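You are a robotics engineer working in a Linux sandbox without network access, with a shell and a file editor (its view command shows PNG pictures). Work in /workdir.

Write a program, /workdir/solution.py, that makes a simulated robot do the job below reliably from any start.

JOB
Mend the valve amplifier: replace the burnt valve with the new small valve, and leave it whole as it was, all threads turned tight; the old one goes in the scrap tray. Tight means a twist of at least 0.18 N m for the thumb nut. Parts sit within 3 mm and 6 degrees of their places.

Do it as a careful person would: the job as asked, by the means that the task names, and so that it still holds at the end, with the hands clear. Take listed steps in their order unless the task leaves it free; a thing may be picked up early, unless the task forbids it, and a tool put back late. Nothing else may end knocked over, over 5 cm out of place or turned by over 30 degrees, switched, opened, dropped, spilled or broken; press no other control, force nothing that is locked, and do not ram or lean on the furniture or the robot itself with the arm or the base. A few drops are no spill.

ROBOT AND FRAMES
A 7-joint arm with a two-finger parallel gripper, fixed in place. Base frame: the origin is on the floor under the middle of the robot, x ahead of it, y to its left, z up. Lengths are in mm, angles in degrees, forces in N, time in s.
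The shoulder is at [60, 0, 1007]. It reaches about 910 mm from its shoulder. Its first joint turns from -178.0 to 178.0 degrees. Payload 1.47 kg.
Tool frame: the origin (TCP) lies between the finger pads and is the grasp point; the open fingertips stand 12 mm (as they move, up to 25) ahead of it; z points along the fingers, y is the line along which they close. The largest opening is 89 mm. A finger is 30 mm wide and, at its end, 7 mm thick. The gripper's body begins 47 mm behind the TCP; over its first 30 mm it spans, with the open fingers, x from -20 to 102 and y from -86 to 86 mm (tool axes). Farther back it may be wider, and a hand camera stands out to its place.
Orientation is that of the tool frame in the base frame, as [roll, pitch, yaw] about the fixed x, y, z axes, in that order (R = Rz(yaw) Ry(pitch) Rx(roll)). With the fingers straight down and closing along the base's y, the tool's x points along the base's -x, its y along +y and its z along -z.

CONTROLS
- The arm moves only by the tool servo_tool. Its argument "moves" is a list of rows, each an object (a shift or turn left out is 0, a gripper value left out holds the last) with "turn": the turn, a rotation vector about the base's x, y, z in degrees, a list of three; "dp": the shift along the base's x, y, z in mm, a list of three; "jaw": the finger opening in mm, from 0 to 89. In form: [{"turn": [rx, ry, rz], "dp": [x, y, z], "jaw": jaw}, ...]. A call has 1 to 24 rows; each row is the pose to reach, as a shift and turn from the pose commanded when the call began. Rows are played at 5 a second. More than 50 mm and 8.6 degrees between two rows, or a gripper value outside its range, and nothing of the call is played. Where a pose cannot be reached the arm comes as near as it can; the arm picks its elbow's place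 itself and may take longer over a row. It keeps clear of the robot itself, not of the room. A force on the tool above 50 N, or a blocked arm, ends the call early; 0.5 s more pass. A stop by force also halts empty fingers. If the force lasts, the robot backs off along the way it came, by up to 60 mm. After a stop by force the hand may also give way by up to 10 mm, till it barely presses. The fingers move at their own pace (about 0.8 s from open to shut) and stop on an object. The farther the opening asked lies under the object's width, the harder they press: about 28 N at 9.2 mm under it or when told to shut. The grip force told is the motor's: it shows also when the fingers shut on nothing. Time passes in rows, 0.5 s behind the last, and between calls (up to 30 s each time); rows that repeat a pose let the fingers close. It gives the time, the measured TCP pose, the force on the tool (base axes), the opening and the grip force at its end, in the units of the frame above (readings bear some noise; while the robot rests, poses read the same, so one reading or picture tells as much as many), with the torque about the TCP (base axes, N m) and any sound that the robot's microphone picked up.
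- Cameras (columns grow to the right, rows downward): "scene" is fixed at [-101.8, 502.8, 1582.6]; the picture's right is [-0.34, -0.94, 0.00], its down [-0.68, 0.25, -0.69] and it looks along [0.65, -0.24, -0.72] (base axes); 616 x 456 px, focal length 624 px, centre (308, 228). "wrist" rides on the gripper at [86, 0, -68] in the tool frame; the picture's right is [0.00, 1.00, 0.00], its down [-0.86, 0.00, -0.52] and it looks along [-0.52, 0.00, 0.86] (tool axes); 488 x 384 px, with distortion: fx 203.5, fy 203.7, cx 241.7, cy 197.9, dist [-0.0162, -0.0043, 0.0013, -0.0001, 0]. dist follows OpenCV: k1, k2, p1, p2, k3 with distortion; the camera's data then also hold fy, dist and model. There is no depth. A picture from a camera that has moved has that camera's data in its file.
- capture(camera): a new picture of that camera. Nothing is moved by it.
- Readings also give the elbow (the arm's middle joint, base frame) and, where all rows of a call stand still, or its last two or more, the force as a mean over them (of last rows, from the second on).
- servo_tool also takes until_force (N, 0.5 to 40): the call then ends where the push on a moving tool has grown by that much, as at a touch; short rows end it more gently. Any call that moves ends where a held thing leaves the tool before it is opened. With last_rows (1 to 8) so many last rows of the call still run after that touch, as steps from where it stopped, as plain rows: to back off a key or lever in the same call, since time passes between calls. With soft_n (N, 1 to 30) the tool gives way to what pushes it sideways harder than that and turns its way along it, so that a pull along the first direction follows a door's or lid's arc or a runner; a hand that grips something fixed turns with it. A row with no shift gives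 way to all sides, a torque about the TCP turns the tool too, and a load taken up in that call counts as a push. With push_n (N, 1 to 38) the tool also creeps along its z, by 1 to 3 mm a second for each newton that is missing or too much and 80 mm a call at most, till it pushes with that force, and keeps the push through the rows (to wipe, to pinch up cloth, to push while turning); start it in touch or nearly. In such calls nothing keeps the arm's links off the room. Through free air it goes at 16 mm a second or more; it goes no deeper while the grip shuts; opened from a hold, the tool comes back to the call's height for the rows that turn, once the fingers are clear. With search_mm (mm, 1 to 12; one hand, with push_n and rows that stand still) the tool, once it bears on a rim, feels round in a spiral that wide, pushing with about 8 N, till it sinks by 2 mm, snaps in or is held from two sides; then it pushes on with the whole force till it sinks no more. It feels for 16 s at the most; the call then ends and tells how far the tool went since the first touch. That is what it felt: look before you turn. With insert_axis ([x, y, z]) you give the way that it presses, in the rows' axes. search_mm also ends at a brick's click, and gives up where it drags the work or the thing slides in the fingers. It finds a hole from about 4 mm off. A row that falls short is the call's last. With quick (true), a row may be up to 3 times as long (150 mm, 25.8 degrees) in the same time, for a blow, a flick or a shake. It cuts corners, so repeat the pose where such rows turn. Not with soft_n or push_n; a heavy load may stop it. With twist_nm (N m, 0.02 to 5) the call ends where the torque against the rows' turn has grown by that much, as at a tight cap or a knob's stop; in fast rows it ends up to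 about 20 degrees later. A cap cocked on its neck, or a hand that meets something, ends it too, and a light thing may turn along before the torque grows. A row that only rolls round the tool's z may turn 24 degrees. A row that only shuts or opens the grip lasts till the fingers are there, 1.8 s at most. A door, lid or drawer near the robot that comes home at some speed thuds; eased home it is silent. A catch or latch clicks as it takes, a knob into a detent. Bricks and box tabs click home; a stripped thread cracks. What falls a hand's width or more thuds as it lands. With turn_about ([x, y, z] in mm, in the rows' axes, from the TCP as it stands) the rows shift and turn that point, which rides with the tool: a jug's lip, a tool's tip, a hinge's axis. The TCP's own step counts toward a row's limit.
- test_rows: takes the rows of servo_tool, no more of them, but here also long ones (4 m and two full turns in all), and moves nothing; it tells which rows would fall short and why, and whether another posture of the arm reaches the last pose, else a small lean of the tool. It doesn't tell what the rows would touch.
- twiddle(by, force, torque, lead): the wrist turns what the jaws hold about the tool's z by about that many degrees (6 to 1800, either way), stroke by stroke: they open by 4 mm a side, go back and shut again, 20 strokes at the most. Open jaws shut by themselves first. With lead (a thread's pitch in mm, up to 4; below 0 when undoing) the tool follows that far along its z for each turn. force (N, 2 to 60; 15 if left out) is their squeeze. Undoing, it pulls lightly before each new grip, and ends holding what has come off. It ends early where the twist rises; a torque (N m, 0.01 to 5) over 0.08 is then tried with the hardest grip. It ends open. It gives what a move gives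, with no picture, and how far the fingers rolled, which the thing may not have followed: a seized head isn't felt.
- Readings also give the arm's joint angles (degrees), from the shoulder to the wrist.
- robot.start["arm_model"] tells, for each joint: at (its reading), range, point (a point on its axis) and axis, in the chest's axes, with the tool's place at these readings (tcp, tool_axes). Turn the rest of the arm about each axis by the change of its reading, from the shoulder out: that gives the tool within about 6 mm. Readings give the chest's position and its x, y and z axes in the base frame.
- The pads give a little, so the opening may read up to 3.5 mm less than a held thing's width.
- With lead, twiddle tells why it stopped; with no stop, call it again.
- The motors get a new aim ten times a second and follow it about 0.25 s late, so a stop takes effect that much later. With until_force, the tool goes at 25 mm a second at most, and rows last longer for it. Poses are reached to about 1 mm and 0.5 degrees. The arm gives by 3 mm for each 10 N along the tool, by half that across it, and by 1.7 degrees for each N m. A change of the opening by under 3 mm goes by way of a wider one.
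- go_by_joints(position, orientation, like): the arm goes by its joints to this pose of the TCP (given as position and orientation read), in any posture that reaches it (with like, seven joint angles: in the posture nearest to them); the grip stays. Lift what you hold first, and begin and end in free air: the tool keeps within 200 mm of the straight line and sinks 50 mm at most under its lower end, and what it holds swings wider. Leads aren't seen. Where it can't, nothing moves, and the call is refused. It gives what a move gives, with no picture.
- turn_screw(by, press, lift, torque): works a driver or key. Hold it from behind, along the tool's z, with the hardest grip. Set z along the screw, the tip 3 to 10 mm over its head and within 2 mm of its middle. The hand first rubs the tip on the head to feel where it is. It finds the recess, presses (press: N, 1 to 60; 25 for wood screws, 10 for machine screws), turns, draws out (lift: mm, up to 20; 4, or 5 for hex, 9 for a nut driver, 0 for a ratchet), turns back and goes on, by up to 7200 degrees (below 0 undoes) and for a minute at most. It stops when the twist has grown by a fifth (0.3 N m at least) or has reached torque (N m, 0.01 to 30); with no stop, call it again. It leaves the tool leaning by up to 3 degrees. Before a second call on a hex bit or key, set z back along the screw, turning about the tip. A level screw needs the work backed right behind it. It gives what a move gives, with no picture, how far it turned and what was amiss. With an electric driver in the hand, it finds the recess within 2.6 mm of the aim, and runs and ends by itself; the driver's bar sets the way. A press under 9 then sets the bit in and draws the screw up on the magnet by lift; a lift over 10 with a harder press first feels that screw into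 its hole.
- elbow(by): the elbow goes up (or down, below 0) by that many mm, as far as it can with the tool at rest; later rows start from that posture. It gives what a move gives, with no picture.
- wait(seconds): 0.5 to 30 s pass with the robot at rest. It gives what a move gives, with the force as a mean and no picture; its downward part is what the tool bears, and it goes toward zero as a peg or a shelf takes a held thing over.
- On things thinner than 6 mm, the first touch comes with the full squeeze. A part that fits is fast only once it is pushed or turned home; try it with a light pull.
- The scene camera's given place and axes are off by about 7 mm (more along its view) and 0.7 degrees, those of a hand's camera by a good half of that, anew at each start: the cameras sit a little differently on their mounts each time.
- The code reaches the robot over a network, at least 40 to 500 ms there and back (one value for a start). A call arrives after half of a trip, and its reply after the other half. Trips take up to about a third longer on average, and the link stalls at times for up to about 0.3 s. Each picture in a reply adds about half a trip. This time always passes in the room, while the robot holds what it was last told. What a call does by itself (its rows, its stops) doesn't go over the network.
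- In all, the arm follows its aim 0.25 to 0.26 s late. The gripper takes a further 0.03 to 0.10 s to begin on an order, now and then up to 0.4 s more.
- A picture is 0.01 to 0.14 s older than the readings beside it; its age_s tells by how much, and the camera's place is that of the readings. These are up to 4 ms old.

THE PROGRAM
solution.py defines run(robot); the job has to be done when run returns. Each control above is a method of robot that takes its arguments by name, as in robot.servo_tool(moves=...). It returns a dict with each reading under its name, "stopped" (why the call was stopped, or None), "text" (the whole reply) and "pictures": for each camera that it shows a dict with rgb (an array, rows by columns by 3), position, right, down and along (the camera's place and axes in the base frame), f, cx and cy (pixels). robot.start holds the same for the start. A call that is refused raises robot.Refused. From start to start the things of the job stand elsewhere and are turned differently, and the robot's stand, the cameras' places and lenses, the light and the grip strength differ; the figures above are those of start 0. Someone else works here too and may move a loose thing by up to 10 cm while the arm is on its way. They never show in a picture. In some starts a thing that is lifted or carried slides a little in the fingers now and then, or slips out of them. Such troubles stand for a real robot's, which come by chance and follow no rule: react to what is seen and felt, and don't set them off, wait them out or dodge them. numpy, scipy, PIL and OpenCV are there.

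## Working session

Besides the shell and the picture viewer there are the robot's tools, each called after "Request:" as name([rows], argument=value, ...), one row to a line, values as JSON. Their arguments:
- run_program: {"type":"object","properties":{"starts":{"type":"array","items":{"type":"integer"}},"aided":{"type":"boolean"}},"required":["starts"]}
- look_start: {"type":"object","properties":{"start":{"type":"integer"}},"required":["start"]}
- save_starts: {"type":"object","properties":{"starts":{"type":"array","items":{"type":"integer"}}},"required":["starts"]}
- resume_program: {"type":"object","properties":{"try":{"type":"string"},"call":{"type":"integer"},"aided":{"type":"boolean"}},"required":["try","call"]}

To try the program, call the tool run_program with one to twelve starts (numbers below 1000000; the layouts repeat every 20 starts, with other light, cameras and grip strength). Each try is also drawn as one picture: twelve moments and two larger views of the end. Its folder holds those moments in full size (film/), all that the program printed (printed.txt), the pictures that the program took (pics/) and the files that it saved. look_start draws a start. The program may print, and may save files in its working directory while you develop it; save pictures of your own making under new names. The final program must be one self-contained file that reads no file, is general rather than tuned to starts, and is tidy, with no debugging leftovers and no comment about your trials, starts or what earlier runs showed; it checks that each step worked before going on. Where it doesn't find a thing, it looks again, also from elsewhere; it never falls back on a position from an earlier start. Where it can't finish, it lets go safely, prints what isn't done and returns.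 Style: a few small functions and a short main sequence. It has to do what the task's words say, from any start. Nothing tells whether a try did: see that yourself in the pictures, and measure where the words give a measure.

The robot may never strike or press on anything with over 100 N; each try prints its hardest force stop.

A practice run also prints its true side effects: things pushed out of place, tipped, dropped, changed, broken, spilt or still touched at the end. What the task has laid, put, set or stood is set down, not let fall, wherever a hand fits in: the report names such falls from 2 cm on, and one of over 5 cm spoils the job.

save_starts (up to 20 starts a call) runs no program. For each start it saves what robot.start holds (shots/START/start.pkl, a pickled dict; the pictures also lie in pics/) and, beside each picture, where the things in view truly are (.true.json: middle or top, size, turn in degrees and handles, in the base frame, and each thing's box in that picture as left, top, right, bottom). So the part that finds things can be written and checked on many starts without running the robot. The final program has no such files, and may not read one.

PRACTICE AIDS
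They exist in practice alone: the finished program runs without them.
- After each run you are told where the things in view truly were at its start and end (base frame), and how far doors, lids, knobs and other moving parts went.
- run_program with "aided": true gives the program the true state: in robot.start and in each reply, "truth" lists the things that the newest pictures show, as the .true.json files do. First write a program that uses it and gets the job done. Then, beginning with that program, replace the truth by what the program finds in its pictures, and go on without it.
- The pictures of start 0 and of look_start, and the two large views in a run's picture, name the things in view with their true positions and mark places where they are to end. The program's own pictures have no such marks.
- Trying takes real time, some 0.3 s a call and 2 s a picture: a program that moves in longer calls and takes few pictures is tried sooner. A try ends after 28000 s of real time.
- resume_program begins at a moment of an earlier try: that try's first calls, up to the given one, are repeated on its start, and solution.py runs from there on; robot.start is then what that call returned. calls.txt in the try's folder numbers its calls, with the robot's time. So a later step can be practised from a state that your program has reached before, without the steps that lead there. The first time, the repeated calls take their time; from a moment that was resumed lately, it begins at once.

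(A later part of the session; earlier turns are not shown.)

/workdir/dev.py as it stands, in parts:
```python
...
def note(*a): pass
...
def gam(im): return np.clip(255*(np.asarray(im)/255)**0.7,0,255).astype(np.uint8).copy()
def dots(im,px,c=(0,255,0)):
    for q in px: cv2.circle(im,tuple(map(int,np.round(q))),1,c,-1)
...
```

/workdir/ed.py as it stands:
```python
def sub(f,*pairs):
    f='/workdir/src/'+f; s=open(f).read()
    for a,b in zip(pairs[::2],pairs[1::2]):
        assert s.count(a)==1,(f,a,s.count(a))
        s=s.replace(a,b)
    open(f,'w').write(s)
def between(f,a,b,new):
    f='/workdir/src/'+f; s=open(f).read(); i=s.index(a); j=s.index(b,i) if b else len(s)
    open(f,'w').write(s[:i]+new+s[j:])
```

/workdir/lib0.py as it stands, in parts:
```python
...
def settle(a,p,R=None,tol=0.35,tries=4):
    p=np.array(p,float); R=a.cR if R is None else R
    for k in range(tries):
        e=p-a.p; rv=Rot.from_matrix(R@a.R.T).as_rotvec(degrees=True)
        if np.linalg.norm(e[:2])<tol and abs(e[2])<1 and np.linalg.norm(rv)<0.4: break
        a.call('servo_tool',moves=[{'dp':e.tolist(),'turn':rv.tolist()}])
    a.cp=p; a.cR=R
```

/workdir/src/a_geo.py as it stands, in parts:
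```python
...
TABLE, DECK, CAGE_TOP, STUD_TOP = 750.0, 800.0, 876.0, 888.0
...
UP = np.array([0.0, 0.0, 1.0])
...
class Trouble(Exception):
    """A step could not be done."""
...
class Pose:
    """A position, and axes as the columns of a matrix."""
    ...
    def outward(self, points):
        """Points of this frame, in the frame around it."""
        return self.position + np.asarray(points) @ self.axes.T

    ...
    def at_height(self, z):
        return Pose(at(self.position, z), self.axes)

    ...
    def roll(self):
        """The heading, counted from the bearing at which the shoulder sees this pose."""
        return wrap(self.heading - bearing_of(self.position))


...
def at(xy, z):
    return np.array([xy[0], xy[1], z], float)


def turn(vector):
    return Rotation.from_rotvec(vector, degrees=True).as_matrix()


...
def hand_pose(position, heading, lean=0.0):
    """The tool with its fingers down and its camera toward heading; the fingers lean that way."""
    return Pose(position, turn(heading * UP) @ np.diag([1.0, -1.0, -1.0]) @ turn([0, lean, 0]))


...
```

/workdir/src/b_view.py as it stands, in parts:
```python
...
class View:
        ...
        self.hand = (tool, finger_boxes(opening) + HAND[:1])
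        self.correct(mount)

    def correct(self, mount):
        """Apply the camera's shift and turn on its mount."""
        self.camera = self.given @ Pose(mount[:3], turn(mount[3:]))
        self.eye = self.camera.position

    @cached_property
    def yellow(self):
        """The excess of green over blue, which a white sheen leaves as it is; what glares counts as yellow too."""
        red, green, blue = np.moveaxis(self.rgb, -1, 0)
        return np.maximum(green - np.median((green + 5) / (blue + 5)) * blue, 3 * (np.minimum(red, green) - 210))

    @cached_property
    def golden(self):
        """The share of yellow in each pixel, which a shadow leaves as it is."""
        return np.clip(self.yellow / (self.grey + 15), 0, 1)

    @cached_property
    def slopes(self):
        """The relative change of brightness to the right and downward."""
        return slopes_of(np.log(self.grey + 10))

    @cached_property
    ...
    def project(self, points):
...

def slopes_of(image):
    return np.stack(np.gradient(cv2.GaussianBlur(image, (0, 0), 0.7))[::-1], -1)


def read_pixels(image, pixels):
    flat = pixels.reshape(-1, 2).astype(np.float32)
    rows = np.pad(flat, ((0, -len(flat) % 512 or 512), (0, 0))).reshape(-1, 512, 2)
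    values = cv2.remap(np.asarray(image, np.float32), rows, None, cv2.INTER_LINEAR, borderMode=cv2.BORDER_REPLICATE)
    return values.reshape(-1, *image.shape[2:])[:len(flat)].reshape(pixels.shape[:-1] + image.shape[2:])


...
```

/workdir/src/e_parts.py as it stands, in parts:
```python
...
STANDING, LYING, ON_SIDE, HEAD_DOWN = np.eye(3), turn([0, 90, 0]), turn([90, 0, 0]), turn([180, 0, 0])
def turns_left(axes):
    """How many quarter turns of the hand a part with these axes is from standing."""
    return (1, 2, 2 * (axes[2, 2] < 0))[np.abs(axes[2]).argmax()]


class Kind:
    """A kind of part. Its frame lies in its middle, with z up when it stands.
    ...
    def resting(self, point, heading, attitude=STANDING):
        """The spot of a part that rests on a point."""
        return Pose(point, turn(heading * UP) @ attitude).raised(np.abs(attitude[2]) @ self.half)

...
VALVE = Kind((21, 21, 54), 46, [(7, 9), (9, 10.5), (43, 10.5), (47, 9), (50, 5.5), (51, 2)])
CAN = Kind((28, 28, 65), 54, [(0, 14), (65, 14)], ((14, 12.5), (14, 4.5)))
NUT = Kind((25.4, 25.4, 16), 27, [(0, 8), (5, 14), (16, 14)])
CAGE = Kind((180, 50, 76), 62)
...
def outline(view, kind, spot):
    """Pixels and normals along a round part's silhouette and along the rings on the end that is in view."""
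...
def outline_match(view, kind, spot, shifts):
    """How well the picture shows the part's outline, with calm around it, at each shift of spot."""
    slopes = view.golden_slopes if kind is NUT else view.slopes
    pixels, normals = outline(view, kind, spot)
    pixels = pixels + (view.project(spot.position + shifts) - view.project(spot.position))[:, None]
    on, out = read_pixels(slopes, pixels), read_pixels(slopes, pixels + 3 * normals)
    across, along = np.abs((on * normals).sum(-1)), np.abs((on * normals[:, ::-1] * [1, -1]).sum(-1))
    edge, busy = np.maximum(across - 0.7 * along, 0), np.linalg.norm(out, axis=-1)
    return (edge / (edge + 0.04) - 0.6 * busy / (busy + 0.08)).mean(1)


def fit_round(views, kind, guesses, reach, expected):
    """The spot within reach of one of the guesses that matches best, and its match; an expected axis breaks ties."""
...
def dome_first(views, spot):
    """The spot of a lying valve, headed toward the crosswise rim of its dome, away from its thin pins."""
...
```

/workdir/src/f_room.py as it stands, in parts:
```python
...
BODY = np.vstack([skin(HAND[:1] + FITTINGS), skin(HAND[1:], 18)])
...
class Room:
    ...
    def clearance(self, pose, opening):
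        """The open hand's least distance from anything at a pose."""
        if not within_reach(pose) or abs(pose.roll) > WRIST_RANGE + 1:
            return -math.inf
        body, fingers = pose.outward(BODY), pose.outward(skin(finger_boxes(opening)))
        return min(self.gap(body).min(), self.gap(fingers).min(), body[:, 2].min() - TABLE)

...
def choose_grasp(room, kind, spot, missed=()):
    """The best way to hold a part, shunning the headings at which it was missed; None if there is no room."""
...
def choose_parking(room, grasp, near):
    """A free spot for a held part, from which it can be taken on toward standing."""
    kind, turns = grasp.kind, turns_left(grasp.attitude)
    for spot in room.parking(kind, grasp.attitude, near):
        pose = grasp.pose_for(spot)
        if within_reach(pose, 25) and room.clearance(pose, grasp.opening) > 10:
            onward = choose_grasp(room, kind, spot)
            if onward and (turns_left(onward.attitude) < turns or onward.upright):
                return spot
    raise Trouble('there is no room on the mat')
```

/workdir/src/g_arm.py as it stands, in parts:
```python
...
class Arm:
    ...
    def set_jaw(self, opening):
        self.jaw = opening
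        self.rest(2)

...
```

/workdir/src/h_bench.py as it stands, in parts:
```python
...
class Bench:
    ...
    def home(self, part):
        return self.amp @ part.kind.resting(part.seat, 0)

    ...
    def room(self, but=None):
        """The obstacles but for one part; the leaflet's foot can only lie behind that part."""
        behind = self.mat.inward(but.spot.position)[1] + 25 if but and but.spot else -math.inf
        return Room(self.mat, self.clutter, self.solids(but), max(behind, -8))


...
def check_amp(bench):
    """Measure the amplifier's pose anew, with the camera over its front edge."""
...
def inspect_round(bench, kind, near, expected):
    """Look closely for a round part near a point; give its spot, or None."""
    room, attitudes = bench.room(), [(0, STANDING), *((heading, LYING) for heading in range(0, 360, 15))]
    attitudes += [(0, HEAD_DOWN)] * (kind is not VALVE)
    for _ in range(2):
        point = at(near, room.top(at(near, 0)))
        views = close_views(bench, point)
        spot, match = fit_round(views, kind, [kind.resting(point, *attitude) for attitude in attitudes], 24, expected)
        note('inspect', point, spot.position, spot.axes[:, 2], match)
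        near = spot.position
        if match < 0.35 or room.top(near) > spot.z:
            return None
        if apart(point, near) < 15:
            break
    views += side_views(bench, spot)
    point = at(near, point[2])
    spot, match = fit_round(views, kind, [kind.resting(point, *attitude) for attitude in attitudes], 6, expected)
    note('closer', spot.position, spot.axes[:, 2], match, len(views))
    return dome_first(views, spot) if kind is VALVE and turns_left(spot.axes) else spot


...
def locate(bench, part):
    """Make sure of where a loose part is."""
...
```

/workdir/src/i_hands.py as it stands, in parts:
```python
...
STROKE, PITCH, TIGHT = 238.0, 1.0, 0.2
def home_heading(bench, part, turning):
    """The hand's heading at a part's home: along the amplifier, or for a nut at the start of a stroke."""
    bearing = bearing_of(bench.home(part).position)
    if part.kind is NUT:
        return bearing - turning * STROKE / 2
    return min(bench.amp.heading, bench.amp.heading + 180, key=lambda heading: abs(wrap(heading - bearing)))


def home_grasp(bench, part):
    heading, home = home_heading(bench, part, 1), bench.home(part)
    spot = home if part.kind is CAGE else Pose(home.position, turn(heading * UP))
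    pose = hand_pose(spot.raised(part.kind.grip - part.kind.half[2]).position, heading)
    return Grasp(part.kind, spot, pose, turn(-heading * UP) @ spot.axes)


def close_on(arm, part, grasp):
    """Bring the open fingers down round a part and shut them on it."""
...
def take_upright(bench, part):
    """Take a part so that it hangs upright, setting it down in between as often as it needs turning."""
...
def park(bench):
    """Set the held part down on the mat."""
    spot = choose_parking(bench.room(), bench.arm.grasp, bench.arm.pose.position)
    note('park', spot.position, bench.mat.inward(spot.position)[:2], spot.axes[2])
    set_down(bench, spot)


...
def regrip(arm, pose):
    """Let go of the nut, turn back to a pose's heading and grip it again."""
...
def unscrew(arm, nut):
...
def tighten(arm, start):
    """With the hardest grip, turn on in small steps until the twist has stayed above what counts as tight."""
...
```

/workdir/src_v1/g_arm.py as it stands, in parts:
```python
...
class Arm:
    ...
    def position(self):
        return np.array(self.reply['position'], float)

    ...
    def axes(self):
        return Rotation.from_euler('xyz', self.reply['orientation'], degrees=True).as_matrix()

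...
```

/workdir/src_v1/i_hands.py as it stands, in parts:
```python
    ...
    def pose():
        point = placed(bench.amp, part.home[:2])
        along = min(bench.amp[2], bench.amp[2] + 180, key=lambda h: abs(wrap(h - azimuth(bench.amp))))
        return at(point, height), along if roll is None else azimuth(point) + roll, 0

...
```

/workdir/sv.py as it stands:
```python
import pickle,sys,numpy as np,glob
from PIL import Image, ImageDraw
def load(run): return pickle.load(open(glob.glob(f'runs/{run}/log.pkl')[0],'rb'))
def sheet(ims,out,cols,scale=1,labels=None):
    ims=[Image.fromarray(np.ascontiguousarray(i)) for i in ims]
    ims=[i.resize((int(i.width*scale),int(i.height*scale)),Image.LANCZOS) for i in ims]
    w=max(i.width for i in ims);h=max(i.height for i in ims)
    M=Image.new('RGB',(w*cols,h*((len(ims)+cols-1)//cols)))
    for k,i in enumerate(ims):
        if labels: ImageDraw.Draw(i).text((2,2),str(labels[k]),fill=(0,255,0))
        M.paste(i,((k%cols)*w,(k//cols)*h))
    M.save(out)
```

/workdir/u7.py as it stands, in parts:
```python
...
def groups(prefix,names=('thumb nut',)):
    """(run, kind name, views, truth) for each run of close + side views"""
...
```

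```bash
cd /workdir && cat src/i_hands.py; cat dev.py u7.py u4.py ev.py; ls runs | tail -40
```

```text
# ---------------------------------------------------------------- taking and setting down

STROKE, PITCH, TIGHT = 238.0, 1.0, 0.2


def home_heading(bench, part, turning):
    """The hand's heading at a part's home: along the amplifier, or for a nut at the start of a stroke."""
    bearing = bearing_of(bench.home(part).position)
    if part.kind is NUT:
        return bearing - turning * STROKE / 2
    return min(bench.amp.heading, bench.amp.heading + 180, key=lambda heading: abs(wrap(heading - bearing)))


def home_grasp(bench, part):
    heading, home = home_heading(bench, part, 1), bench.home(part)
    spot = home if part.kind is CAGE else Pose(home.position, turn(heading * UP))
    pose = hand_pose(spot.raised(part.kind.grip - part.kind.half[2]).position, heading)
    return Grasp(part.kind, spot, pose, turn(-heading * UP) @ spot.axes)


def close_on(arm, part, grasp):
    """Bring the open fingers down round a part and shut them on it."""
    part.missed.append(grasp.pose.heading)
    arm.travel(grasp.pose.at_height(TRAVEL), grasp.opening)
    if not arm.glide(grasp.pose.raised(40), grasp.pose, step=10, until_force=6):
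        arm.settle(grasp.pose)
    if arm.pose.z > grasp.pose.z + 4:
        raise Trouble(f'the fingers met something over the {part.name}')
    if part.kind is CAGE and grasp.upright and not hold_by_label(arm, grasp.hold):
        raise Trouble('the cage is not where it was seen')
    arm.grip(part, grasp)
    part.spot, part.lost_at, part.missed = None, None, []


def take(bench, part):
    """Get a part into the fingers, free to be lifted."""
    if part.fitted:
        check_amp(bench)
        grasp = home_grasp(bench, part)
    else:
        locate(bench, part)
        grasp = choose_grasp(bench.room(part), part.kind, part.spot, part.missed)
        if not grasp:
            raise Trouble(f'there is no room for the fingers round the {part.name}')
    note('grasp', part.name, grasp.pose.position, grasp.pose.roll, grasp.pose.axes[2, 2], grasp.opening, grasp.upright)
    close_on(bench.arm, part, grasp)
    if part.fitted and part.kind is NUT:
        unscrew(bench.arm, part)
    part.fitted = False


def take_upright(bench, part):
    """Take a part so that it hangs upright, setting it down in between as often as it needs turning."""
    for _ in range(5):
        take(bench, part)
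        if bench.arm.grasp.upright:
            return
        park(bench)
    raise Trouble(f'the {part.name} does not stay upright')


def held_spot(arm):
    """Where the held part is; the cage's label shows how far it has slid."""
    if arm.load.kind is CAGE and arm.grasp.upright:
        arm.grasp.hold = hold_by_label(arm, arm.grasp.hold) or arm.grasp.hold
    return arm.pose @ arm.grasp.hold


def carry(bench, target):
    """Draw the held part up and bring it over a pose, no higher than the things on the way call for."""
    arm, part, room = bench.arm, bench.arm.load, bench.room()
    if arm.lift(18, 2, until_force=1.7 * part.force):
        part.fitted = True
        raise Trouble(f'the {part.name} does not come up')
    points = np.vstack([BODY, skin(finger_boxes(arm.width)), arm.grasp.hold.outward(skin([part.kind.box]))])
    poses = path(arm.pose, target)
    needed = np.array([pose.z + room.lacking(pose.outward(points)) for pose in poses])
    needed[0] = max(needed[0], arm.pose.z)
    way = np.cumsum([0] + [apart(a.position, b.position) + abs(a.roll - b.roll) for a, b in zip(poses, poses[1:])])
    heights = (needed - np.abs(way - way[:, None])).max(1)
    if arm.glide(arm.pose.at_height(heights[0]), step=10, until_force=10):
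        raise Trouble(f'the {part.name} catches on something')
    arm.follow(paced([pose.at_height(height) for pose, height in zip(poses, heights)], 20))


def lower(bench, spot, force):
    """Bring the held part down on a spot until it bears; tell how far from the spot it came to rest."""
    arm = bench.arm
    carry(bench, arm.grasp.pose_for(spot))
    held_spot(arm)
    above = arm.grasp.pose_for(spot).raised(24)
    if not arm.glide(above.at_height(arm.pose.z), above, step=10, until_force=4):
        arm.settle(above)
        if not arm.lift(-35, 1.5, until_force=force):
            raise Trouble(f'nothing took the weight of the {arm.load.name}')
    miss = held_spot(arm).position - spot.position
    note('down', arm.load.name, miss)
    return miss


def let_go(arm):
    """Ease off the push, open the fingers and rise clear."""
    arm.rest()
    arm.lift(np.clip(0.4 * (arm.push - 1), 0.1, 8), 4)
    arm.release()
    arm.glide(arm.pose.raised(40), step=12)


def set_down(bench, spot):
    part = bench.arm.load
    if lower(bench, spot, 2.5)[2] > 14:
        bench.bumps.append(part.kind.solid(spot))
        raise Trouble(f'something is in the way of the {part.name}')
    part.spot = spot
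    let_go(bench.arm)


def park(bench):
    """Set the held part down on the mat."""
    spot = choose_parking(bench.room(), bench.arm.grasp, bench.arm.pose.position)
    note('park', spot.position, bench.mat.inward(spot.position)[:2], spot.axes[2])
    set_down(bench, spot)


def press_home(bench, part, height=0):
    """Put a part on its seat, or that high over it, feeling for the way in if it stops short."""
    arm = bench.arm
    check_amp(bench)
    take_upright(bench, part)
    spot = bench.home(part).raised(height)
    if part.kind is not CAGE:
        spot.axes = turn(home_heading(bench, part, -1) * UP) @ arm.grasp.attitude
    miss = lower(bench, spot, part.force)
    if miss[2] > 2.5:
        arm.rest(push_n=part.force, search_mm=4)
        miss = held_spot(arm).position - spot.position
        note('searched', miss)
    if abs(miss[2]) > 3 or np.linalg.norm(miss[:2]) > 5:
        raise Trouble(f'the {part.name} does not go home')


# ---------------------------------------------------------------- turning the thumb nuts

def holds_fast(arm):
    """Whether a light pull meets resistance; if so, it is let off again."""
    before = arm.pose.z
    arm.lift(4, 4, rest=2)
    note('pull', arm.push, arm.pose.z - before)
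    fast = arm.push < -3.3 or arm.pose.z - before < 1.5
    if fast:
        arm.lift(-4, 4)
    return fast


def regrip(arm, pose):
    """Let go of the nut, turn back to a pose's heading and grip it again."""
    nut = arm.load
    arm.release()
    arm.roll(pose.roll - arm.pose.roll)
    arm.settle(pose.at_height(arm.pose.z))
    arm.grip(nut, arm.grasp)


def unscrew(arm, nut):
    for _ in range(14):
        arm.roll(STROKE, PITCH)
        if not holds_fast(arm):
            return
        regrip(arm, arm.grasp.pose)
    raise Trouble(f'the {nut.name} does not come off')


def run_down(arm, start):
    """Turn the nut down its stud until it meets the cage."""
    turned = 0.0
    for _ in range(14):
        regrip(arm, start)
        stopped = arm.roll(-STROKE, PITCH, twist_nm=0.12)
        turned += start.roll - arm.pose.roll
        note('stroke', stopped, turned, arm.pose.position)
        if stopped and turned > 1450:
            return
    raise Trouble('the thumb nut does not run down')


def tighten(arm, start):
    """With the hardest grip, turn on in small steps until the twist has stayed above what counts as tight."""
    regrip(arm, start)
    arm.set_jaw(0)
    twists = np.zeros(0)
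    while len(twists) < 12 and np.sum(twists > TIGHT) < 4 and not np.any(twists > 1.8 * TIGHT):
        arm.roll(-5)
        twists = np.append(twists, arm.reply['ft_torque'][2])
    note('twist', twists)
    if np.sum(twists > TIGHT) < 2 and twists.max() < 1.8 * TIGHT:
        raise Trouble('the thumb nut does not get tight')


# ---------------------------------------------------------------- the steps of the job

def make_ready(bench, valve):
    """Look over the bench and have the new valve standing within easy reach."""
    if not bench.mat:
        survey(bench)
    locate(bench, valve)
    grasp = choose_grasp(bench.room(valve), valve.kind, valve.spot)
    if not (grasp and grasp.upright):
        take(bench, valve)
        park(bench)


def take_off(bench, part):
    take(bench, part)
    park(bench)


def in_tray(bench, part):
    check_tray(bench)
    return part.spot and np.all(np.abs(bench.tray.inward(part.spot.position)[:2]) < (50, 40))


def scrap(bench, valve):
    """Pull the burnt valve and set it in the tray."""
    if not valve.fitted:
        locate(bench, valve)
    if in_tray(bench, valve):
        return
    take_upright(bench, valve)
    room, grasp, floor = bench.room(), bench.arm.grasp, at(bench.tray.position, TABLE + 4)
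    spots = [VALVE.resting(floor, bearing_of(floor) + roll, grasp.attitude) for roll in (0, -45, 45, -90, 90)]
    set_down(bench, max(spots, key=lambda spot: min(room.gap(grasp.pose_for(spot).outward(BODY)).min(), 15)))
    if not in_tray(bench, valve):
        raise Trouble('the burnt valve is not in the tray')


def fit(bench, part):
    press_home(bench, part)
    part.fitted = True
    let_go(bench.arm)


def screw_on(bench, nut):
    arm = bench.arm
    press_home(bench, nut, 6)
    start = hand_pose(bench.home(nut).position, home_heading(bench, nut, -1))
    arm.roll(-STROKE, PITCH, twist_nm=0.12)
    nut.fitted = holds_fast(arm)
    if not nut.fitted:
        raise Trouble('the thumb nut has not taken the thread')
    run_down(arm, start)
    tighten(arm, start)
    let_go(arm)


def free_hand(bench):
    """Leave a fitted part where it is, set a loose one down, and rise."""
    arm = bench.arm
    if arm.load and arm.load.fitted:
        arm.release()
    if arm.load:
        park(bench)
    arm.glide(arm.pose.at_height(max(arm.pose.z, TRAVEL)), step=15)


def reconsider(bench, part):
    """A part lost over its home is felt for there first, and looked for if that fails."""
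    if part.lost_at is not None:
        part.fitted = not part.fitted and apart(part.lost_at, bench.home(part).position) < 20


def attempt(bench, step, part):
    """Do a step, beginning it anew after trouble; tell whether it was done."""
    for tries in range(6):
        try:
            if tries:
                free_hand(bench)
                reconsider(bench, part)
            step(bench, part)
            return True
        except (Trouble, bench.arm.robot.Refused) as trouble:
            note('TROUBLE', trouble)
            print(f'Trouble: {trouble}.')
    return False


def run(robot):
    bench = Bench(robot)
    steps = [(make_ready, bench.new),
             *[(take_off, part) for part in (*bench.nuts, bench.cage, bench.can)],
             (scrap, bench.old),
             *[(fit, part) for part in (bench.new, bench.can, bench.cage)],
             *[(screw_on, nut) for nut in bench.nuts]]
    while steps and attempt(bench, *steps[0]):
        steps.pop(0)
    attempt(bench, lambda *_: free_hand(bench), bench.new)
    left = ', '.join(f'{step.__name__.replace("_", " ")} the {part.name}' for step, part in steps)
    print(f'Not done: {left}.' if steps else 'Done.')
import glob,pickle,time,sys
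for f in sorted(glob.glob('/workdir/src/[a-y]_*.py')): exec(compile(open(f).read(),f,'exec'))
from sv import sheet
def tool_of(p,o): return Pose(p,Rotation.from_euler('xyz',o,degrees=True).as_matrix())
def mk(l,opening=89): return View(l[1],tool_of(l[3],l[4]),opening,np.zeros(6))
def surveys():
    for d in sorted(glob.glob('runs/01[78]*'),key=lambda d:int(d.split('start')[1])):
        L=pickle.load(open(d+'/log.pkl','rb')); T={}
        for l in L:
            for t in l[2]: T[t['name']]=t
        yield int(d.split('start')[1]),{l[0]:mk(l) for l in L},T
def crop(v,P,half=32,scale=4,gain=1.0):
    uv=v.project(np.array(P,float)); c=cv2.getRectSubPix(v.rgb,(2*half,2*half),tuple(map(float,uv.round())))
    return cv2.resize(np.clip(255*(c*gain/255)**0.7,0,255).astype(np.uint8),None,fx=scale,fy=scale,interpolation=cv2.INTER_CUBIC)
def note(*a): pass
def pics(run): return pickle.load(open(f'runs/{run}/pics.pkl','rb'))
def runs(prefix): return [d[5:] for d in sorted(glob.glob(f'runs/{prefix}*'),key=lambda d:int(d.split('start')[1]))]
def view_of(e,mount=None):
    p=dict(e['pic']); p['rgb']=cv2.imdecode(p['rgb'],1)
    return View(p,tool_of(e['position'],e['orientation']),e['width'],e['mount'] if mount is None else mount)
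def gam(im): return np.clip(255*(np.asarray(im)/255)**0.7,0,255).astype(np.uint8).copy()
def dots(im,px,c=(0,255,0)):
    for q in px: cv2.circle(im,tuple(map(int,np.round(q))),1,c,-1)
def lp(p): return level_pose(p,p[2])
np.set_printoptions(precision=1,suppress=True,linewidth=200)
from dev import *
def groups(prefix,names=('thumb nut',)):
    """(run, kind name, views, truth) for each run of close + side views"""
    for r in runs(prefix):
        P=pics(r); g=[]
        for e in P+[dict(where='')]:
            w=e['where']
            if g and not ('side_views' in w or ('close_views' in w and 'close_views' in g[-1]['where'])):
                g=[x for x in g if 'close_views' in x['where']][-2:]+[x for x in g if 'side_views' in x['where']]
                c=[t for x in g for t in x['truth'] or [] if t['name'] in names and apart(t['centre'],g[-1]['position'])<20]
                if c: yield r,[view_of(x) for x in g],c[-1]
                g=[]
            if 'close_views' in w or 'side_views' in w: g.append(e)
if __name__=='__main__':
    ims=[]
    for r,vs,t in groups('031'):
        s=NUT.resting(at(t['centre'],TABLE),0)
        for v in vs[1:]:
            uv=v.project(s.position).round(); px,_=outline(v,NUT,s)
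            for img in (gam(v.rgb),np.dstack([np.uint8(255*v.golden)]*3)):
                c=cv2.resize(cv2.getRectSubPix(img,(51,51),tuple(map(float,uv))),None,fx=5,fy=5,interpolation=cv2.INTER_NEAREST)
                dots(c,(px-uv+25)*5+2,(255,0,0)); ims.append(c)
    sheet(ims,'view/a.png',6)
from dev import *
for r in runs('028'):
    out=[]
    for e in pics(r):
        if 'still_there' in e['where']:
            c=[t for t in e['truth'] if t['centre'][2]<800 and apart(t['centre'],e['position'])<10] if all('centre' in t for t in e['truth']) else [t for t in e['truth'] if 'centre' in t and t['centre'][2]<800 and apart(t['centre'],e['position'])<10]
            if not c or c[0]['name']=='valve cage': continue
            t=c[0]; kind={'thumb nut':NUT,'shield can':CAN,'small valve':VALVE}[t['name']]; v=view_of(e); p=at(t['centre'],TABLE)+(5,-4,0)
            s,m=fit_round([v],kind,[kind.resting(p,0)],24); s2,m2=fit_round([v],kind,[kind.resting(p,h,LYING) for h in range(0,360,15)],24)
            out.append(f"{t['name'][-3:]} {v.hand[0].axes.T[:2,:2]@(s.position[:2]-t['centre'][:2])} {m:.2f}/{m2:.2f}")
    print(r,*out)
import sys,glob,re
for d in sorted(glob.glob(f'runs/{sys.argv[1]}*'),key=lambda d:int(d.split('start')[1])):
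    out=[]; n=0
    for l in open(d+'/log.txt'):
        m=re.match(r'(\d+) (\S*) ',l)
        if m: n=m.group(1); where=m.group(2)
        if 'left the tool' in l: out.append(f'<{n} LEFT {where} z{l.split("]")[0].split()[-1]}>')
        if l.startswith('  #'):
            w=l.split()[1:]
            if w[0] in sys.argv[2:]:
                t=' '.join(w).replace('thumb ','').replace('shield ','').replace(' valve','')
                if w[0]=='still': t=' '.join(t.split()[:2]+t.split()[-1:])
                if w[0]=='twist': t=w[1]
                if w[0]=='TROUBLE': t=f'<{n} {t[8:48]}>'
                out.append(t.replace('down ',''))
    print(d[5:],'; '.join(out))
022_start24
022_start26
022_start29
022_start4
022_start6
023_start0
023_start1
023_start10
023_start12
023_start13
023_start2
023_start3
023_start4
023_start5
023_start7
023_start8
023_start9
024_start14
024_start8
024_start9
025_start14
026_start9
027_start9
028_start0
028_start1
028_start10
028_start12
028_start13
028_start15
028_start16
028_start3
028_start4
028_start5
028_start7
028_start8
029_start12
030_start1
030_start12
031_start4
031_start5
```

```bash
cd /workdir && cat > u8.py <<'EOF'
from u7 import *
NUT.profile=[(0,7),(5,7),(5,13),(16,13)]; NUT.rings=((7,3),(13,3))
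ims=[]
for r,vs,t in groups('031'):
    s=NUT.resting(at(t['centre'],TABLE),0); print(r,t)
    for v in vs:
        uv=v.project(s.position).round(); px,_=outline(v,NUT,s)
        for k in (0,1):
            c=cv2.resize(cv2.getRectSubPix(gam(v.rgb),(41,41),tuple(map(float,uv))),None,fx=5,fy=5,interpolation=cv2.INTER_NEAREST)
            if k: dots(c,(px-uv+20)*5+2,(255,0,0))
            ims.append(c)
sheet(ims,'view/a.png',8)
EOF
python3 u8.py; ls runs/028_start0 runs/031_start4; ls shots | head -50 | tr '\n' ' '
```

```text
031_start4 {'name': 'thumb nut', 'centre': [159.0, 473.0, 758.0], 'size': [26.0, 26.0, 16.0], 'yaw': 74.0, 'tilt': 0, 'foot_top_z': [750.0, 766.0]}
031_start4 {'name': 'thumb nut', 'centre': [413.0, 217.0, 758.0], 'size': [26.0, 26.0, 16.0], 'yaw': 40.0, 'tilt': 0, 'foot_top_z': [750.0, 766.0]}
031_start5 {'name': 'thumb nut', 'centre': [191.0, 437.0, 758.0], 'size': [26.0, 26.0, 16.0], 'yaw': 83.0, 'tilt': 0, 'foot_top_z': [750.0, 766.0]}
031_start5 {'name': 'thumb nut', 'centre': [403.0, 197.0, 758.0], 'size': [26.0, 26.0, 16.0], 'yaw': 48.0, 'tilt': 0, 'foot_top_z': [750.0, 766.0]}
runs/028_start0:
calls.txt
film.png
log.txt
pics.pkl
printed.txt
solution.py

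runs/031_start4:
calls.txt
film.png
log.txt
pics.pkl
printed.txt
solution.py
0 1 10 11 12 13 14 15 16 17 18 19 2 20 21 22 23 24 25 26 27 28 29 3 30 31 32 33 34 35 36 37 38 39 4 5 6 7 8 9 
```

View /workdir/view/a.png

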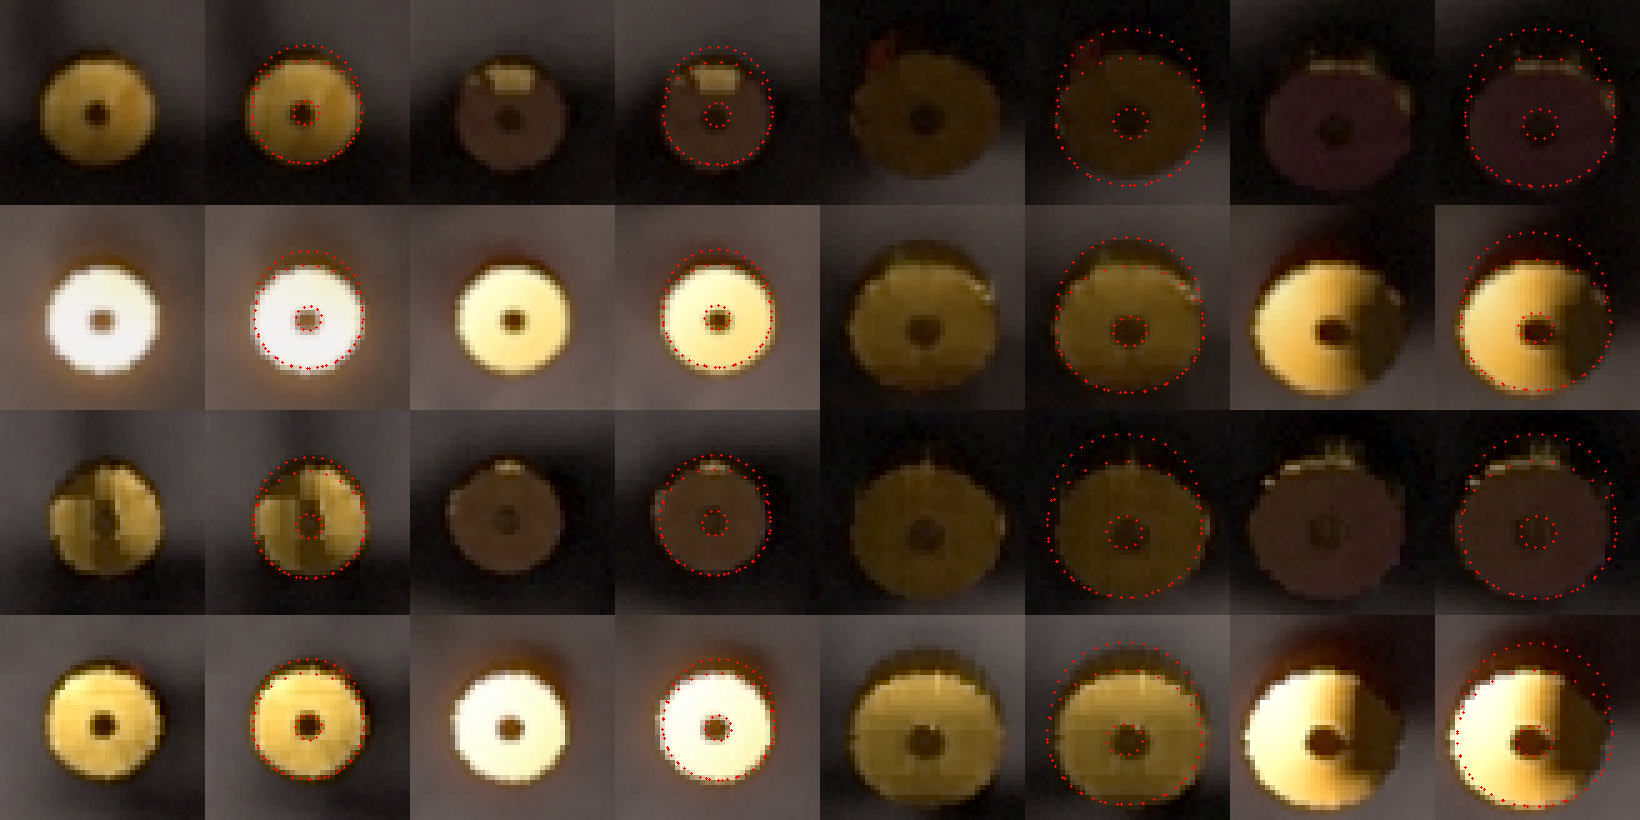

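```bash
cd /workdir && cat > u9.py <<'EOF'
from u7 import *
import dev
NUT.profile=[(0,7),(5,7),(5,13),(16,13)]; NUT.rings=((7,2.7),(12.7,2.7))
att=[(0, STANDING), *((heading, LYING) for heading in range(0, 360, 15)),(0,HEAD_DOWN)]
for mode in ('grey','red'):
  for r,vs,t in groups('031'):
    for v in vs: v.__dict__['golden_slopes']=slopes_of(np.log((v.grey if mode=='grey' else v.rgb[...,0])+10))
    p=at(t['centre'],TABLE)+(5,-4,0); out=[]
    for vv in (vs[:2],vs):
        for a in (att[:1],att[1:-1],att[-1:]):
            s,m=fit_round(vv,NUT,[NUT.resting(p,*x) for x in a],24,UP); out.append(f'{s.position[:2]-t["centre"][:2]} {m:.2f}')
    print(mode,r,*out)
EOF
python3 u9.py
```

```text
grey 031_start4 [-1.   0.2] 0.59 [-1.5 -2.8] 0.49 [-2.2 -0.5] 0.35 [-1.  0.] 0.52 [-3. -1.] 0.42 [-1.8 -0.5] 0.25
grey 031_start4 [-1.5 -0.2] 0.68 [-0.5  0.2] 0.58 [-2.8  0.2] 0.39 [-0.5  0.2] 0.58 [0.2 0.2] 0.50 [-1.8  0.8] 0.23
grey 031_start5 [0.8 1.2] 0.55 [-2.5  0.8] 0.48 [0.  0.5] 0.32 [0.8 1. ] 0.49 [2.5 1.5] 0.41 [0.  0.8] 0.21
grey 031_start5 [0.  1.2] 0.70 [1.2 0.5] 0.56 [-1.2  1.5] 0.44 [0.8 1. ] 0.59 [-0.8  3.5] 0.50 [-1.  2.] 0.26
red 031_start4 [-1.2  0.2] 0.57 [-1.2  1. ] 0.49 [-2.2 -0.8] 0.33 [-1.5  0.2] 0.52 [1.  0.5] 0.45 [-2.  -0.8] 0.25
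red 031_start4 [-1.5  0.2] 0.63 [-0.2  0.2] 0.55 [-2.8  0.2] 0.35 [-0.8  0.5] 0.54 [ 0.8 -0.5] 0.50 [-3.5  4.2] 0.24
red 031_start5 [0.  0.8] 0.53 [-3.2  0.5] 0.47 [-1.2  0.2] 0.28 [0.8 1. ] 0.51 [ 2.5 -0.2] 0.50 [-1.  1.] 0.22
red 031_start5 [-0.5  0.2] 0.67 [1.2 0.5] 0.54 [-1.2  1.2] 0.41 [0.8 0.5] 0.59 [-1.   1.8] 0.45 [-1.   1.5] 0.24
```

View /workdir/start0/pics/000_scene.png

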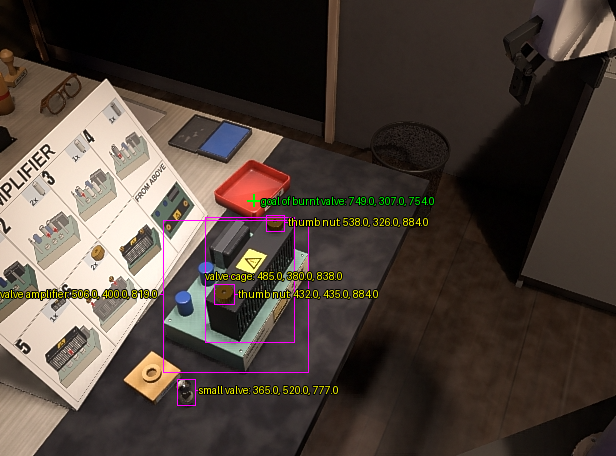

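```bash
cd /workdir && cat runs/031_start5/printed.txt | head -30; cat lg.sh mk.sh ed.py; python3 ev.py 031 grasp park down TROUBLE closer
```

```text
Done.
# lg.sh run from to : compact log
sed -n "${2:-1},${3:-9999}p" runs/$1/log.txt | sed 's/ J\[[^]]*\]//; s/the force on the tool changed by as much as was asked.*/UF/; s/prepare>//' | cut -c1-${4:-170}
cd /workdir; cat src/[a-y]_*.py $1 src/z_dev.py > solution.py; python3 -m pyflakes solution.py 2>/dev/null | head; python3 -c "import solution"; wc -l solution.py
def sub(f,*pairs):
    f='/workdir/src/'+f; s=open(f).read()
    for a,b in zip(pairs[::2],pairs[1::2]):
        assert s.count(a)==1,(f,a,s.count(a))
        s=s.replace(a,b)
    open(f,'w').write(s)
def between(f,a,b,new):
    f='/workdir/src/'+f; s=open(f).read(); i=s.index(a); j=s.index(b,i) if b else len(s)
    open(f,'w').write(s[:i]+new+s[j:])
031_start4 closer [278.3 611.5 760.5] [0.95 0.31 0.00] 0.60 3; closer [278.8 611.7 760.5] [0.95 0.33 0.00] 0.59 3; grasp new [285.4 614.0 777.0] 129.2 -1.00 41.0 False; park [88.5 627.3 760.5] [-340.0 -170.0] [-1.00 0.00 0.00]; new [0.07 0.60 0.02]; grasp nut [305.9 470.5 903.0] -119.0 -1.00 45.4 True; park [158.8 471.6 758.0] [-180.0 -230.0] [0.00 0.00 1.00]; nut [-0.21 0.24 -0.30]; grasp nut [413.4 362.9 903.0] -119.0 -1.00 45.4 True; park [412.7 216.4 758.0] [180.0 -230.0] [0.00 0.00 1.00]; nut [0.57 0.37 0.00]; grasp cage [358.9 416.8 862.0] 80.5 -1.00 70.0 True; park [285.7 315.7 788.0] [20.0 -250.0] [0.00 0.00 1.00]; cage [0.72 0.12 -0.04]; grasp can [331.0 444.8 854.0] 76.1 -1.00 48.0 True; park [74.1 528.4 782.5] [-280.0 -250.0] [0.00 0.00 1.00]; can [0.06 -0.93 -0.30]; grasp burnt [331.2 445.2 851.0] 76.1 -1.00 41.0 True; burnt [0.23 0.17 0.30]; closer [87.0 627.3 760.5] [-0.05 -1.00 0.00] 0.51 4; grasp new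 [86.6 620.4 777.0] -0.54 -1.00 41.0 False; park [60.2 627.4 760.5] [-360.0 -190.0] [-1.00 0.00 0.00]; new [0.12 0.21 -0.89]; closer [62.7 627.7 760.5] [0.98 0.21 0.00] 0.56 3; grasp new [50.5 625.1 779.6] -78.9 -0.64 41.0 False; park [60.2 627.4 777.0] [-360.0 -190.0] [-0.00 0.00 1.00]; new [-0.38 0.40 -8.01]; closer [59.2 628.7 777.0] [0.00 0.00 1.00] 0.59 4; grasp new [59.2 628.7 796.0] -0.07 -1.00 41.0 True; new [-0.03 0.40 0.40]; closer [73.4 527.1 782.5] [0.00 0.00 1.00] 0.49 4; grasp can [73.4 527.1 804.0] 1.45 -1.00 48.0 True; can [0.20 -0.10 -0.20]; grasp cage [285.0 313.9 811.8] 80.1 -1.00 70.0 True; cage [0.16 -0.37 0.00]; closer [157.1 472.8 758.0] [0.00 0.00 1.00] 0.32 4; grasp nut [157.1 472.8 777.0] -3.40 -1.00 45.4 True; nut [0.54 -1.07 0.00]; closer [412.2 217.6 758.0] [0.00 0.00 1.00] 0.41 4; grasp nut [412.2 217.6 777.0] -1.71 -1.00 45.4 True; nut [1.56 -0.21 -0.40]
031_start5 closer [254.0 666.5 777.0] [0.00 0.00 1.00] 0.64 4; grasp nut [333.1 396.5 903.0] -119.0 -1.00 45.4 True; park [191.3 437.4 758.0] [-200.0 -230.0] [0.00 0.00 1.00]; nut [-0.16 0.25 0.20]; grasp nut [453.6 304.2 903.0] -119.0 -1.00 45.4 True; park [402.6 196.3 758.0] [120.0 -250.0] [0.00 0.00 1.00]; nut [0.48 0.34 1.30]; grasp cage [393.2 350.6 862.0] -84.0 -1.00 70.0 True; park [121.1 593.2 788.0] [-360.0 -170.0] [0.00 0.00 1.00]; cage [-0.13 -0.09 0.05]; grasp can [361.6 374.9 854.0] -88.8 -1.00 48.0 True; park [8.08 621.9 782.5] [-460.0 -230.0] [0.00 0.00 1.00]; can [-0.03 0.46 -0.80]; grasp burnt [361.7 375.0 851.0] -88.8 -1.00 41.0 True; burnt [0.47 -0.26 0.10]; closer [253.5 666.5 777.0] [0.00 0.00 1.00] 0.65 4; grasp new [253.5 666.5 796.0] 121.2 -1.00 41.0 True; new [-0.85 -0.55 -0.90]; closer [8.83 622.4 782.5] [0.00 0.00 1.00] 0.58 4; grasp can [8.83 622.4 804.0] -4.70 -1.00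 48.0 True; can [0.43 -1.08 -0.20]; grasp cage [122.5 592.1 812.1] 0.08 -1.00 70.0 True; cage [0.54 0.28 0.37]; closer [191.3 437.9 758.0] [0.00 0.00 1.00] 0.37 4; grasp nut [191.3 437.9 777.0] 1.69 -1.00 45.4 True; nut [-1.00 -0.58 4.30]; closer [403.3 197.5 758.0] [0.00 0.00 1.00] 0.46 4; grasp nut [403.3 197.5 777.0] 0.09 -1.00 45.4 True; nut [-0.62 -0.17 3.90]
```

```bash
cd /workdir && grep -h "# twist" runs/031*/log.txt runs/030*/log.txt runs/028*/log.txt | cut -c1-150 | head -40; grep -n "tighten\|run_down\|# stroke" runs/031_start5/log.txt | tail -42 | sed 's/ J\[[^]]*\]//' | cut -c1-150
```

```text
  # twist [0.12 0.22 0.35 0.40]
  # twist [0.30 0.34 0.28 0.23]
  # twist [0.05 0.09 0.12 0.21 0.24 0.33 0.35]
  # twist [0.08 0.13 0.17 0.11 0.13 0.15 0.11 0.11 0.20 0.42]
  # twist 0.06
  # twist 0.13
  # twist 0.12
  # twist 0.01
  # twist -0.04
  # twist 0.12
  # twist 0.13
  # twist 0.14
  # twist -0.02
  # twist -0.01
  # twist 0.17
  # twist 0.10
  # twist 0.12
  # twist -0.04
  # twist 0.03
  # twist 0.04
  # twist 0.18
  # twist 0.10
  # twist 0.06
  # twist -0.11
  # twist 0.09
  # twist 0.17
  # twist 0.04
  # twist 0.04
  # twist 0.03
  # twist 0.18
  # twist 0.14
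  # twist 0.01
  # twist -0.00
  # twist 0.14
  # twist 0.12
  # twist 0.01
  # twist -0.07
  # twist 0.08
  # twist 0.05
  # twist 0.13
562:471 screw_on>run_down>regrip>roll t1152 [453.9 304.8 904.6] F[0.50 0.00 -0.70] T0.02 w45.5 
563:472 screw_on>run_down>regrip>grip>set_jaw>rest t1154 [453.9 303.2 904.6] F[-1.08 -1.75 0.58] T0.01 w25.5 
564:473 screw_on>run_down>roll t1157 [452.7 304.5 903.8] F[-3.30 -1.10 0.50] T0.03 w25.5 
565:  # stroke False 1190.1 [452.7 304.5 903.8]
566:474 screw_on>run_down>regrip>release>set_jaw>rest t1159 [454.0 304.1 904.3] F[-0.49 -0.18 -0.04] T-0.01 w45.4 
567:475 screw_on>run_down>regrip>roll t1162 [453.2 304.6 903.2] F[-0.10 0.40 0.70] T0.0 w45.4 
568:476 screw_on>run_down>regrip>settle t1163 [453.4 304.5 904.3] F[0.00 -0.20 -0.50] T0.0 w45.4 
569:477 screw_on>run_down>regrip>grip>set_jaw>rest t1165 [453.1 303.5 904.5] F[-1.28 -1.96 0.68] T0.03 w26.3 
570:478 screw_on>run_down>roll t1168 [452.9 304.1 903.9] F[-3.50 -0.30 1.10] T-0.01 w26.3 
571:  # stroke False 1428.2 [452.9 304.1 903.9]
572:479 screw_on>run_down>regrip>release>set_jaw>rest t1169 [453.6 304.0 903.8] F[-0.41 -0.21 0.08] T0.03 w45.6 
573:480 screw_on>run_down>regrip>roll t1172 [454.3 303.9 902.8] F[-0.50 -0.20 -0.40] T0.01 w45.6 
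574:481 screw_on>run_down>regrip>settle t1174 [454.0 304.2 902.9] F[-0.20 0.70 -0.20] T0.01 w45.6 
575:482 screw_on>run_down>regrip>grip>set_jaw>rest t1175 [453.7 303.3 903.0] F[-1.12 -1.89 0.66] T0.04 w26.0 
576:483 screw_on>run_down>roll t1178 [452.6 304.6 902.4] F[-2.20 -0.50 0.60] T-0.01 w26.0 
577:  # stroke False 1666.4 [452.6 304.6 902.4]
578:484 screw_on>run_down>regrip>release>set_jaw>rest t1180 [453.8 304.2 903.5] F[-0.59 0.14 -0.66] T-0.03 w45.7 
579:485 screw_on>run_down>regrip>roll t1183 [454.1 304.5 902.3] F[0.30 0.50 -0.20] T0.0 w45.7 
580:486 screw_on>run_down>regrip>grip>set_jaw>rest t1185 [453.6 303.4 902.2] F[-1.15 -1.68 0.88] T0.01 w25.8 
581:487 screw_on>run_down>roll t1188 [452.8 304.4 901.5] F[-2.50 -0.50 -0.60] T-0.01 w25.8 
582:  # stroke False 1904.4 [452.8 304.4 901.5]
583:488 screw_on>run_down>regrip>release>set_jaw>rest t1190 [453.8 304.2 902.1] F[-0.69 -0.12 -0.48] T0.04 w45.5 
584:489 screw_on>run_down>regrip>roll t1193 [453.4 304.5 901.2] F[-0.60 0.30 0.10] T0.0 w45.5 
585:490 screw_on>run_down>regrip>grip>set_jaw>rest t1195 [453.3 303.5 901.7] F[-1.96 -1.84 1.18] T-0.02 w25.3 
586:491 screw_on>run_down>roll t1197 [453.8 305.4 901.6] F[2.10 2.60 0.60] T-0.01 w24.9 stopped in row 6: the torque grew by the amount asked; the com
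587:  # stroke True 1997.1 [453.8 305.4 901.6]
588:492 screw_on>tighten>regrip>release>set_jaw>rest t1198 [452.5 303.3 901.5] F[0.54 0.54 -0.30] T0.05 w45.4 
589:493 screw_on>tighten>regrip>roll t1200 [453.0 303.7 901.2] F[-0.10 0.00 0.80] T0.01 w45.4 
590:494 screw_on>tighten>regrip>settle t1202 [453.0 303.7 901.4] F[-0.30 0.20 -0.10] T0.02 w45.4 
591:495 screw_on>tighten>regrip>settle t1203 [454.1 304.9 901.2] F[-0.30 -0.20 0.20] T0.01 w45.4 
592:496 screw_on>tighten>regrip>grip>set_jaw>rest t1205 [453.5 303.4 901.3] F[-1.27 -2.26 0.75] T0.01 w24.9 
593:497 screw_on>tighten>set_jaw>rest t1206 [453.6 303.4 901.3] F[-2.04 -3.02 1.35] T-0.05 w24.9 
594:498 screw_on>tighten>roll t1207 [453.4 303.3 901.3] F[-0.10 -3.20 -0.70] T0.08 w24.9 
595:499 screw_on>tighten>roll t1208 [453.5 303.2 901.3] F[-2.20 -3.80 1.00] T0.13 w24.9 
596:500 screw_on>tighten>roll t1210 [453.5 303.1 901.2] F[-3.00 -4.90 3.00] T0.17 w24.9 
597:501 screw_on>tighten>roll t1211 [453.5 303.1 901.2] F[-2.60 -5.10 1.70] T0.11 w24.8 
598:502 screw_on>tighten>roll t1212 [453.7 302.9 901.3] F[-4.50 -6.00 3.20] T0.13 w25.3 
599:503 screw_on>tighten>roll t1213 [453.6 302.9 901.3] F[-3.60 -5.60 1.70] T0.15 w25.3 
600:504 screw_on>tighten>roll t1214 [453.5 302.8 901.3] F[-3.40 -4.70 1.50] T0.11 w25.3 
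601:505 screw_on>tighten>roll t1216 [453.4 302.8 901.3] F[-3.60 -5.70 1.20] T0.11 w25.3 
602:506 screw_on>tighten>roll t1217 [453.2 302.9 901.3] F[-2.60 -4.70 1.80] T0.2 w25.3 
603:507 screw_on>tighten>roll t1218 [453.0 303.2 901.2] F[-2.90 -5.70 1.80] T0.42 w25.3 
```

```bash
cd /workdir && cat > e1.py <<'EOF'
from ed import *
sub('b_view.py','''
    @cached_property
    def golden_slopes(self):
        return slopes_of(0.7 * self.golden)
''','','''        return slopes_of(np.log(self.grey + 10))
''','''        return np.stack(np.gradient(cv2.GaussianBlur(np.log(self.grey + 10), (0, 0), 0.7))[::-1], -1)
''','''def slopes_of(image):
    return np.stack(np.gradient(cv2.GaussianBlur(image, (0, 0), 0.7))[::-1], -1)


''','')
sub('e_parts.py','NUT = Kind((25.4, 25.4, 16), 27, [(0, 8), (5, 14), (16, 14)])','NUT = Kind((25.4, 25.4, 16), 27, [(0, 7), (5, 13), (16, 13)], ((7, 2.7), (12.7, 2.7)))',
'''    slopes = view.golden_slopes if kind is NUT else view.slopes
''','','''read_pixels(slopes, pixels), read_pixels(slopes, pixels + 3 * normals)''','''read_pixels(view.slopes, pixels), read_pixels(view.slopes, pixels + 3 * normals)''')
sub('h_bench.py','''    return dome_first(views, spot) if kind is VALVE and turns_left(spot.axes) else spot
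''','''    if kind is VALVE and turns_left(spot.axes):
        spot, _ = fit_round(views, kind, [dome_first(views, spot)], 8, expected)
    return spot
''')
sub('f_room.py','''            if onward and (turns_left(onward.attitude) < turns or onward.upright):
                return spot
''','''            if onward and (turns_left(onward.attitude) < turns or onward.upright):
                if room.clearance(onward.pose, onward.opening) > min(10, onward.pose.outward(BODY)[:, 2].min() - TABLE - 0.1):
                    return spot
''')
between('i_hands.py','def take(bench, part):','def held_spot','''def plan_grasp(bench, part):
    """Look afresh at where a part is, and choose how to hold it."""
    if part.fitted:
        check_amp(bench)
        return home_grasp(bench, part)
    locate(bench, part)
    grasp = choose_grasp(bench.room(part), part.kind, part.spot, part.missed)
    if not grasp:
        raise Trouble(f'there is no room for the fingers round the {part.name}')
    return grasp


def take(arm, part, grasp):
    """Get a part into the fingers, free to be lifted."""
    note('grasp', part.name, grasp.pose.position, grasp.pose.roll, grasp.pose.axes[2, 2], grasp.opening, grasp.upright)
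    close_on(arm, part, grasp)
    if part.fitted and part.kind is NUT:
        unscrew(arm, part)
    part.fitted = False


def upright_grasp(bench, part):
    """A way to hold a part so that it hangs upright; until there is one, it is taken, turned and set down again."""
    for _ in range(5):
        grasp = plan_grasp(bench, part)
        if grasp.upright:
            return grasp
        take(bench.arm, part, grasp)
        park(bench)
    raise Trouble(f'the {part.name} does not stay upright')


''')
sub('i_hands.py','''    check_amp(bench)
    take_upright(bench, part)
''','''    check_amp(bench)
    take(arm, part, upright_grasp(bench, part))
''','''    take_upright(bench, valve)
''','''    take(bench.arm, valve, upright_grasp(bench, valve))
''','''    locate(bench, valve)
    grasp = choose_grasp(bench.room(valve), valve.kind, valve.spot)
    if not (grasp and grasp.upright):
        take(bench, valve)
        park(bench)
''','''    upright_grasp(bench, valve)
''','''    take(bench, part)
    park(bench)
''','''    take(bench.arm, part, plan_grasp(bench, part))
    park(bench)
''','''arm.settle(pose.at_height(arm.pose.z))''','''arm.settle(pose.at_height(max(arm.pose.z, pose.z)))''',
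'''    start = hand_pose(bench.home(nut).position, home_heading(bench, nut, -1))
''','''    start = hand_pose(bench.amp.outward(nut.seat + (NUT.grip + 1) * UP), home_heading(bench, nut, -1))
''')
between('i_hands.py','def tighten','# ------','''def tighten(arm, start):
    """With the hardest grip, turn on in small steps until the twist has stayed above what counts as tight."""
    for _ in range(3):
        regrip(arm, start)
        arm.set_jaw(0)
        twists = np.zeros(0)
        while len(twists) < 14:
            arm.roll(-5)
            twists = np.append(twists, arm.reply['ft_torque'][2])
            note('twist', twists)
            if np.sum(twists > TIGHT) >= 4 or twists[-1] > 1.7 * TIGHT:
                return
    raise Trouble('the thumb nut does not get tight')


''')
EOF
python3 e1.py; grep -n "def clearance" -A8 src/f_room.py
```

```text
52:    def clearance(self, pose, opening):
53-        """The open hand's least distance from anything at a pose."""
54-        if not within_reach(pose) or abs(pose.roll) > WRIST_RANGE + 1:
55-            return -math.inf
56-        body, fingers = pose.outward(BODY), pose.outward(skin(finger_boxes(opening)))
57-        return min(self.gap(body).min(), self.gap(fingers).min(), body[:, 2].min() - TABLE)
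58-
59-    def parking(self, kind, attitude, near):
60-        """Free spots on the mat for a part in this attitude, the best first."""
```

```bash
cd /workdir && cat > e1.py <<'EOF'
from ed import *
between('f_room.py',"            onward = choose_grasp(room, kind, spot)","    raise Trouble('there is no room on the mat')",'''            onward = (choose_grasp(room, kind, Pose(spot.position, turn(yaw * UP) @ spot.axes)) for yaw in (-10, 10))
            if all(way and (turns_left(way.attitude) < turns or way.upright) for way in onward):
                return spot
''')
EOF
python3 e1.py; bash mk.sh
```

```text
1492 solution.py
```

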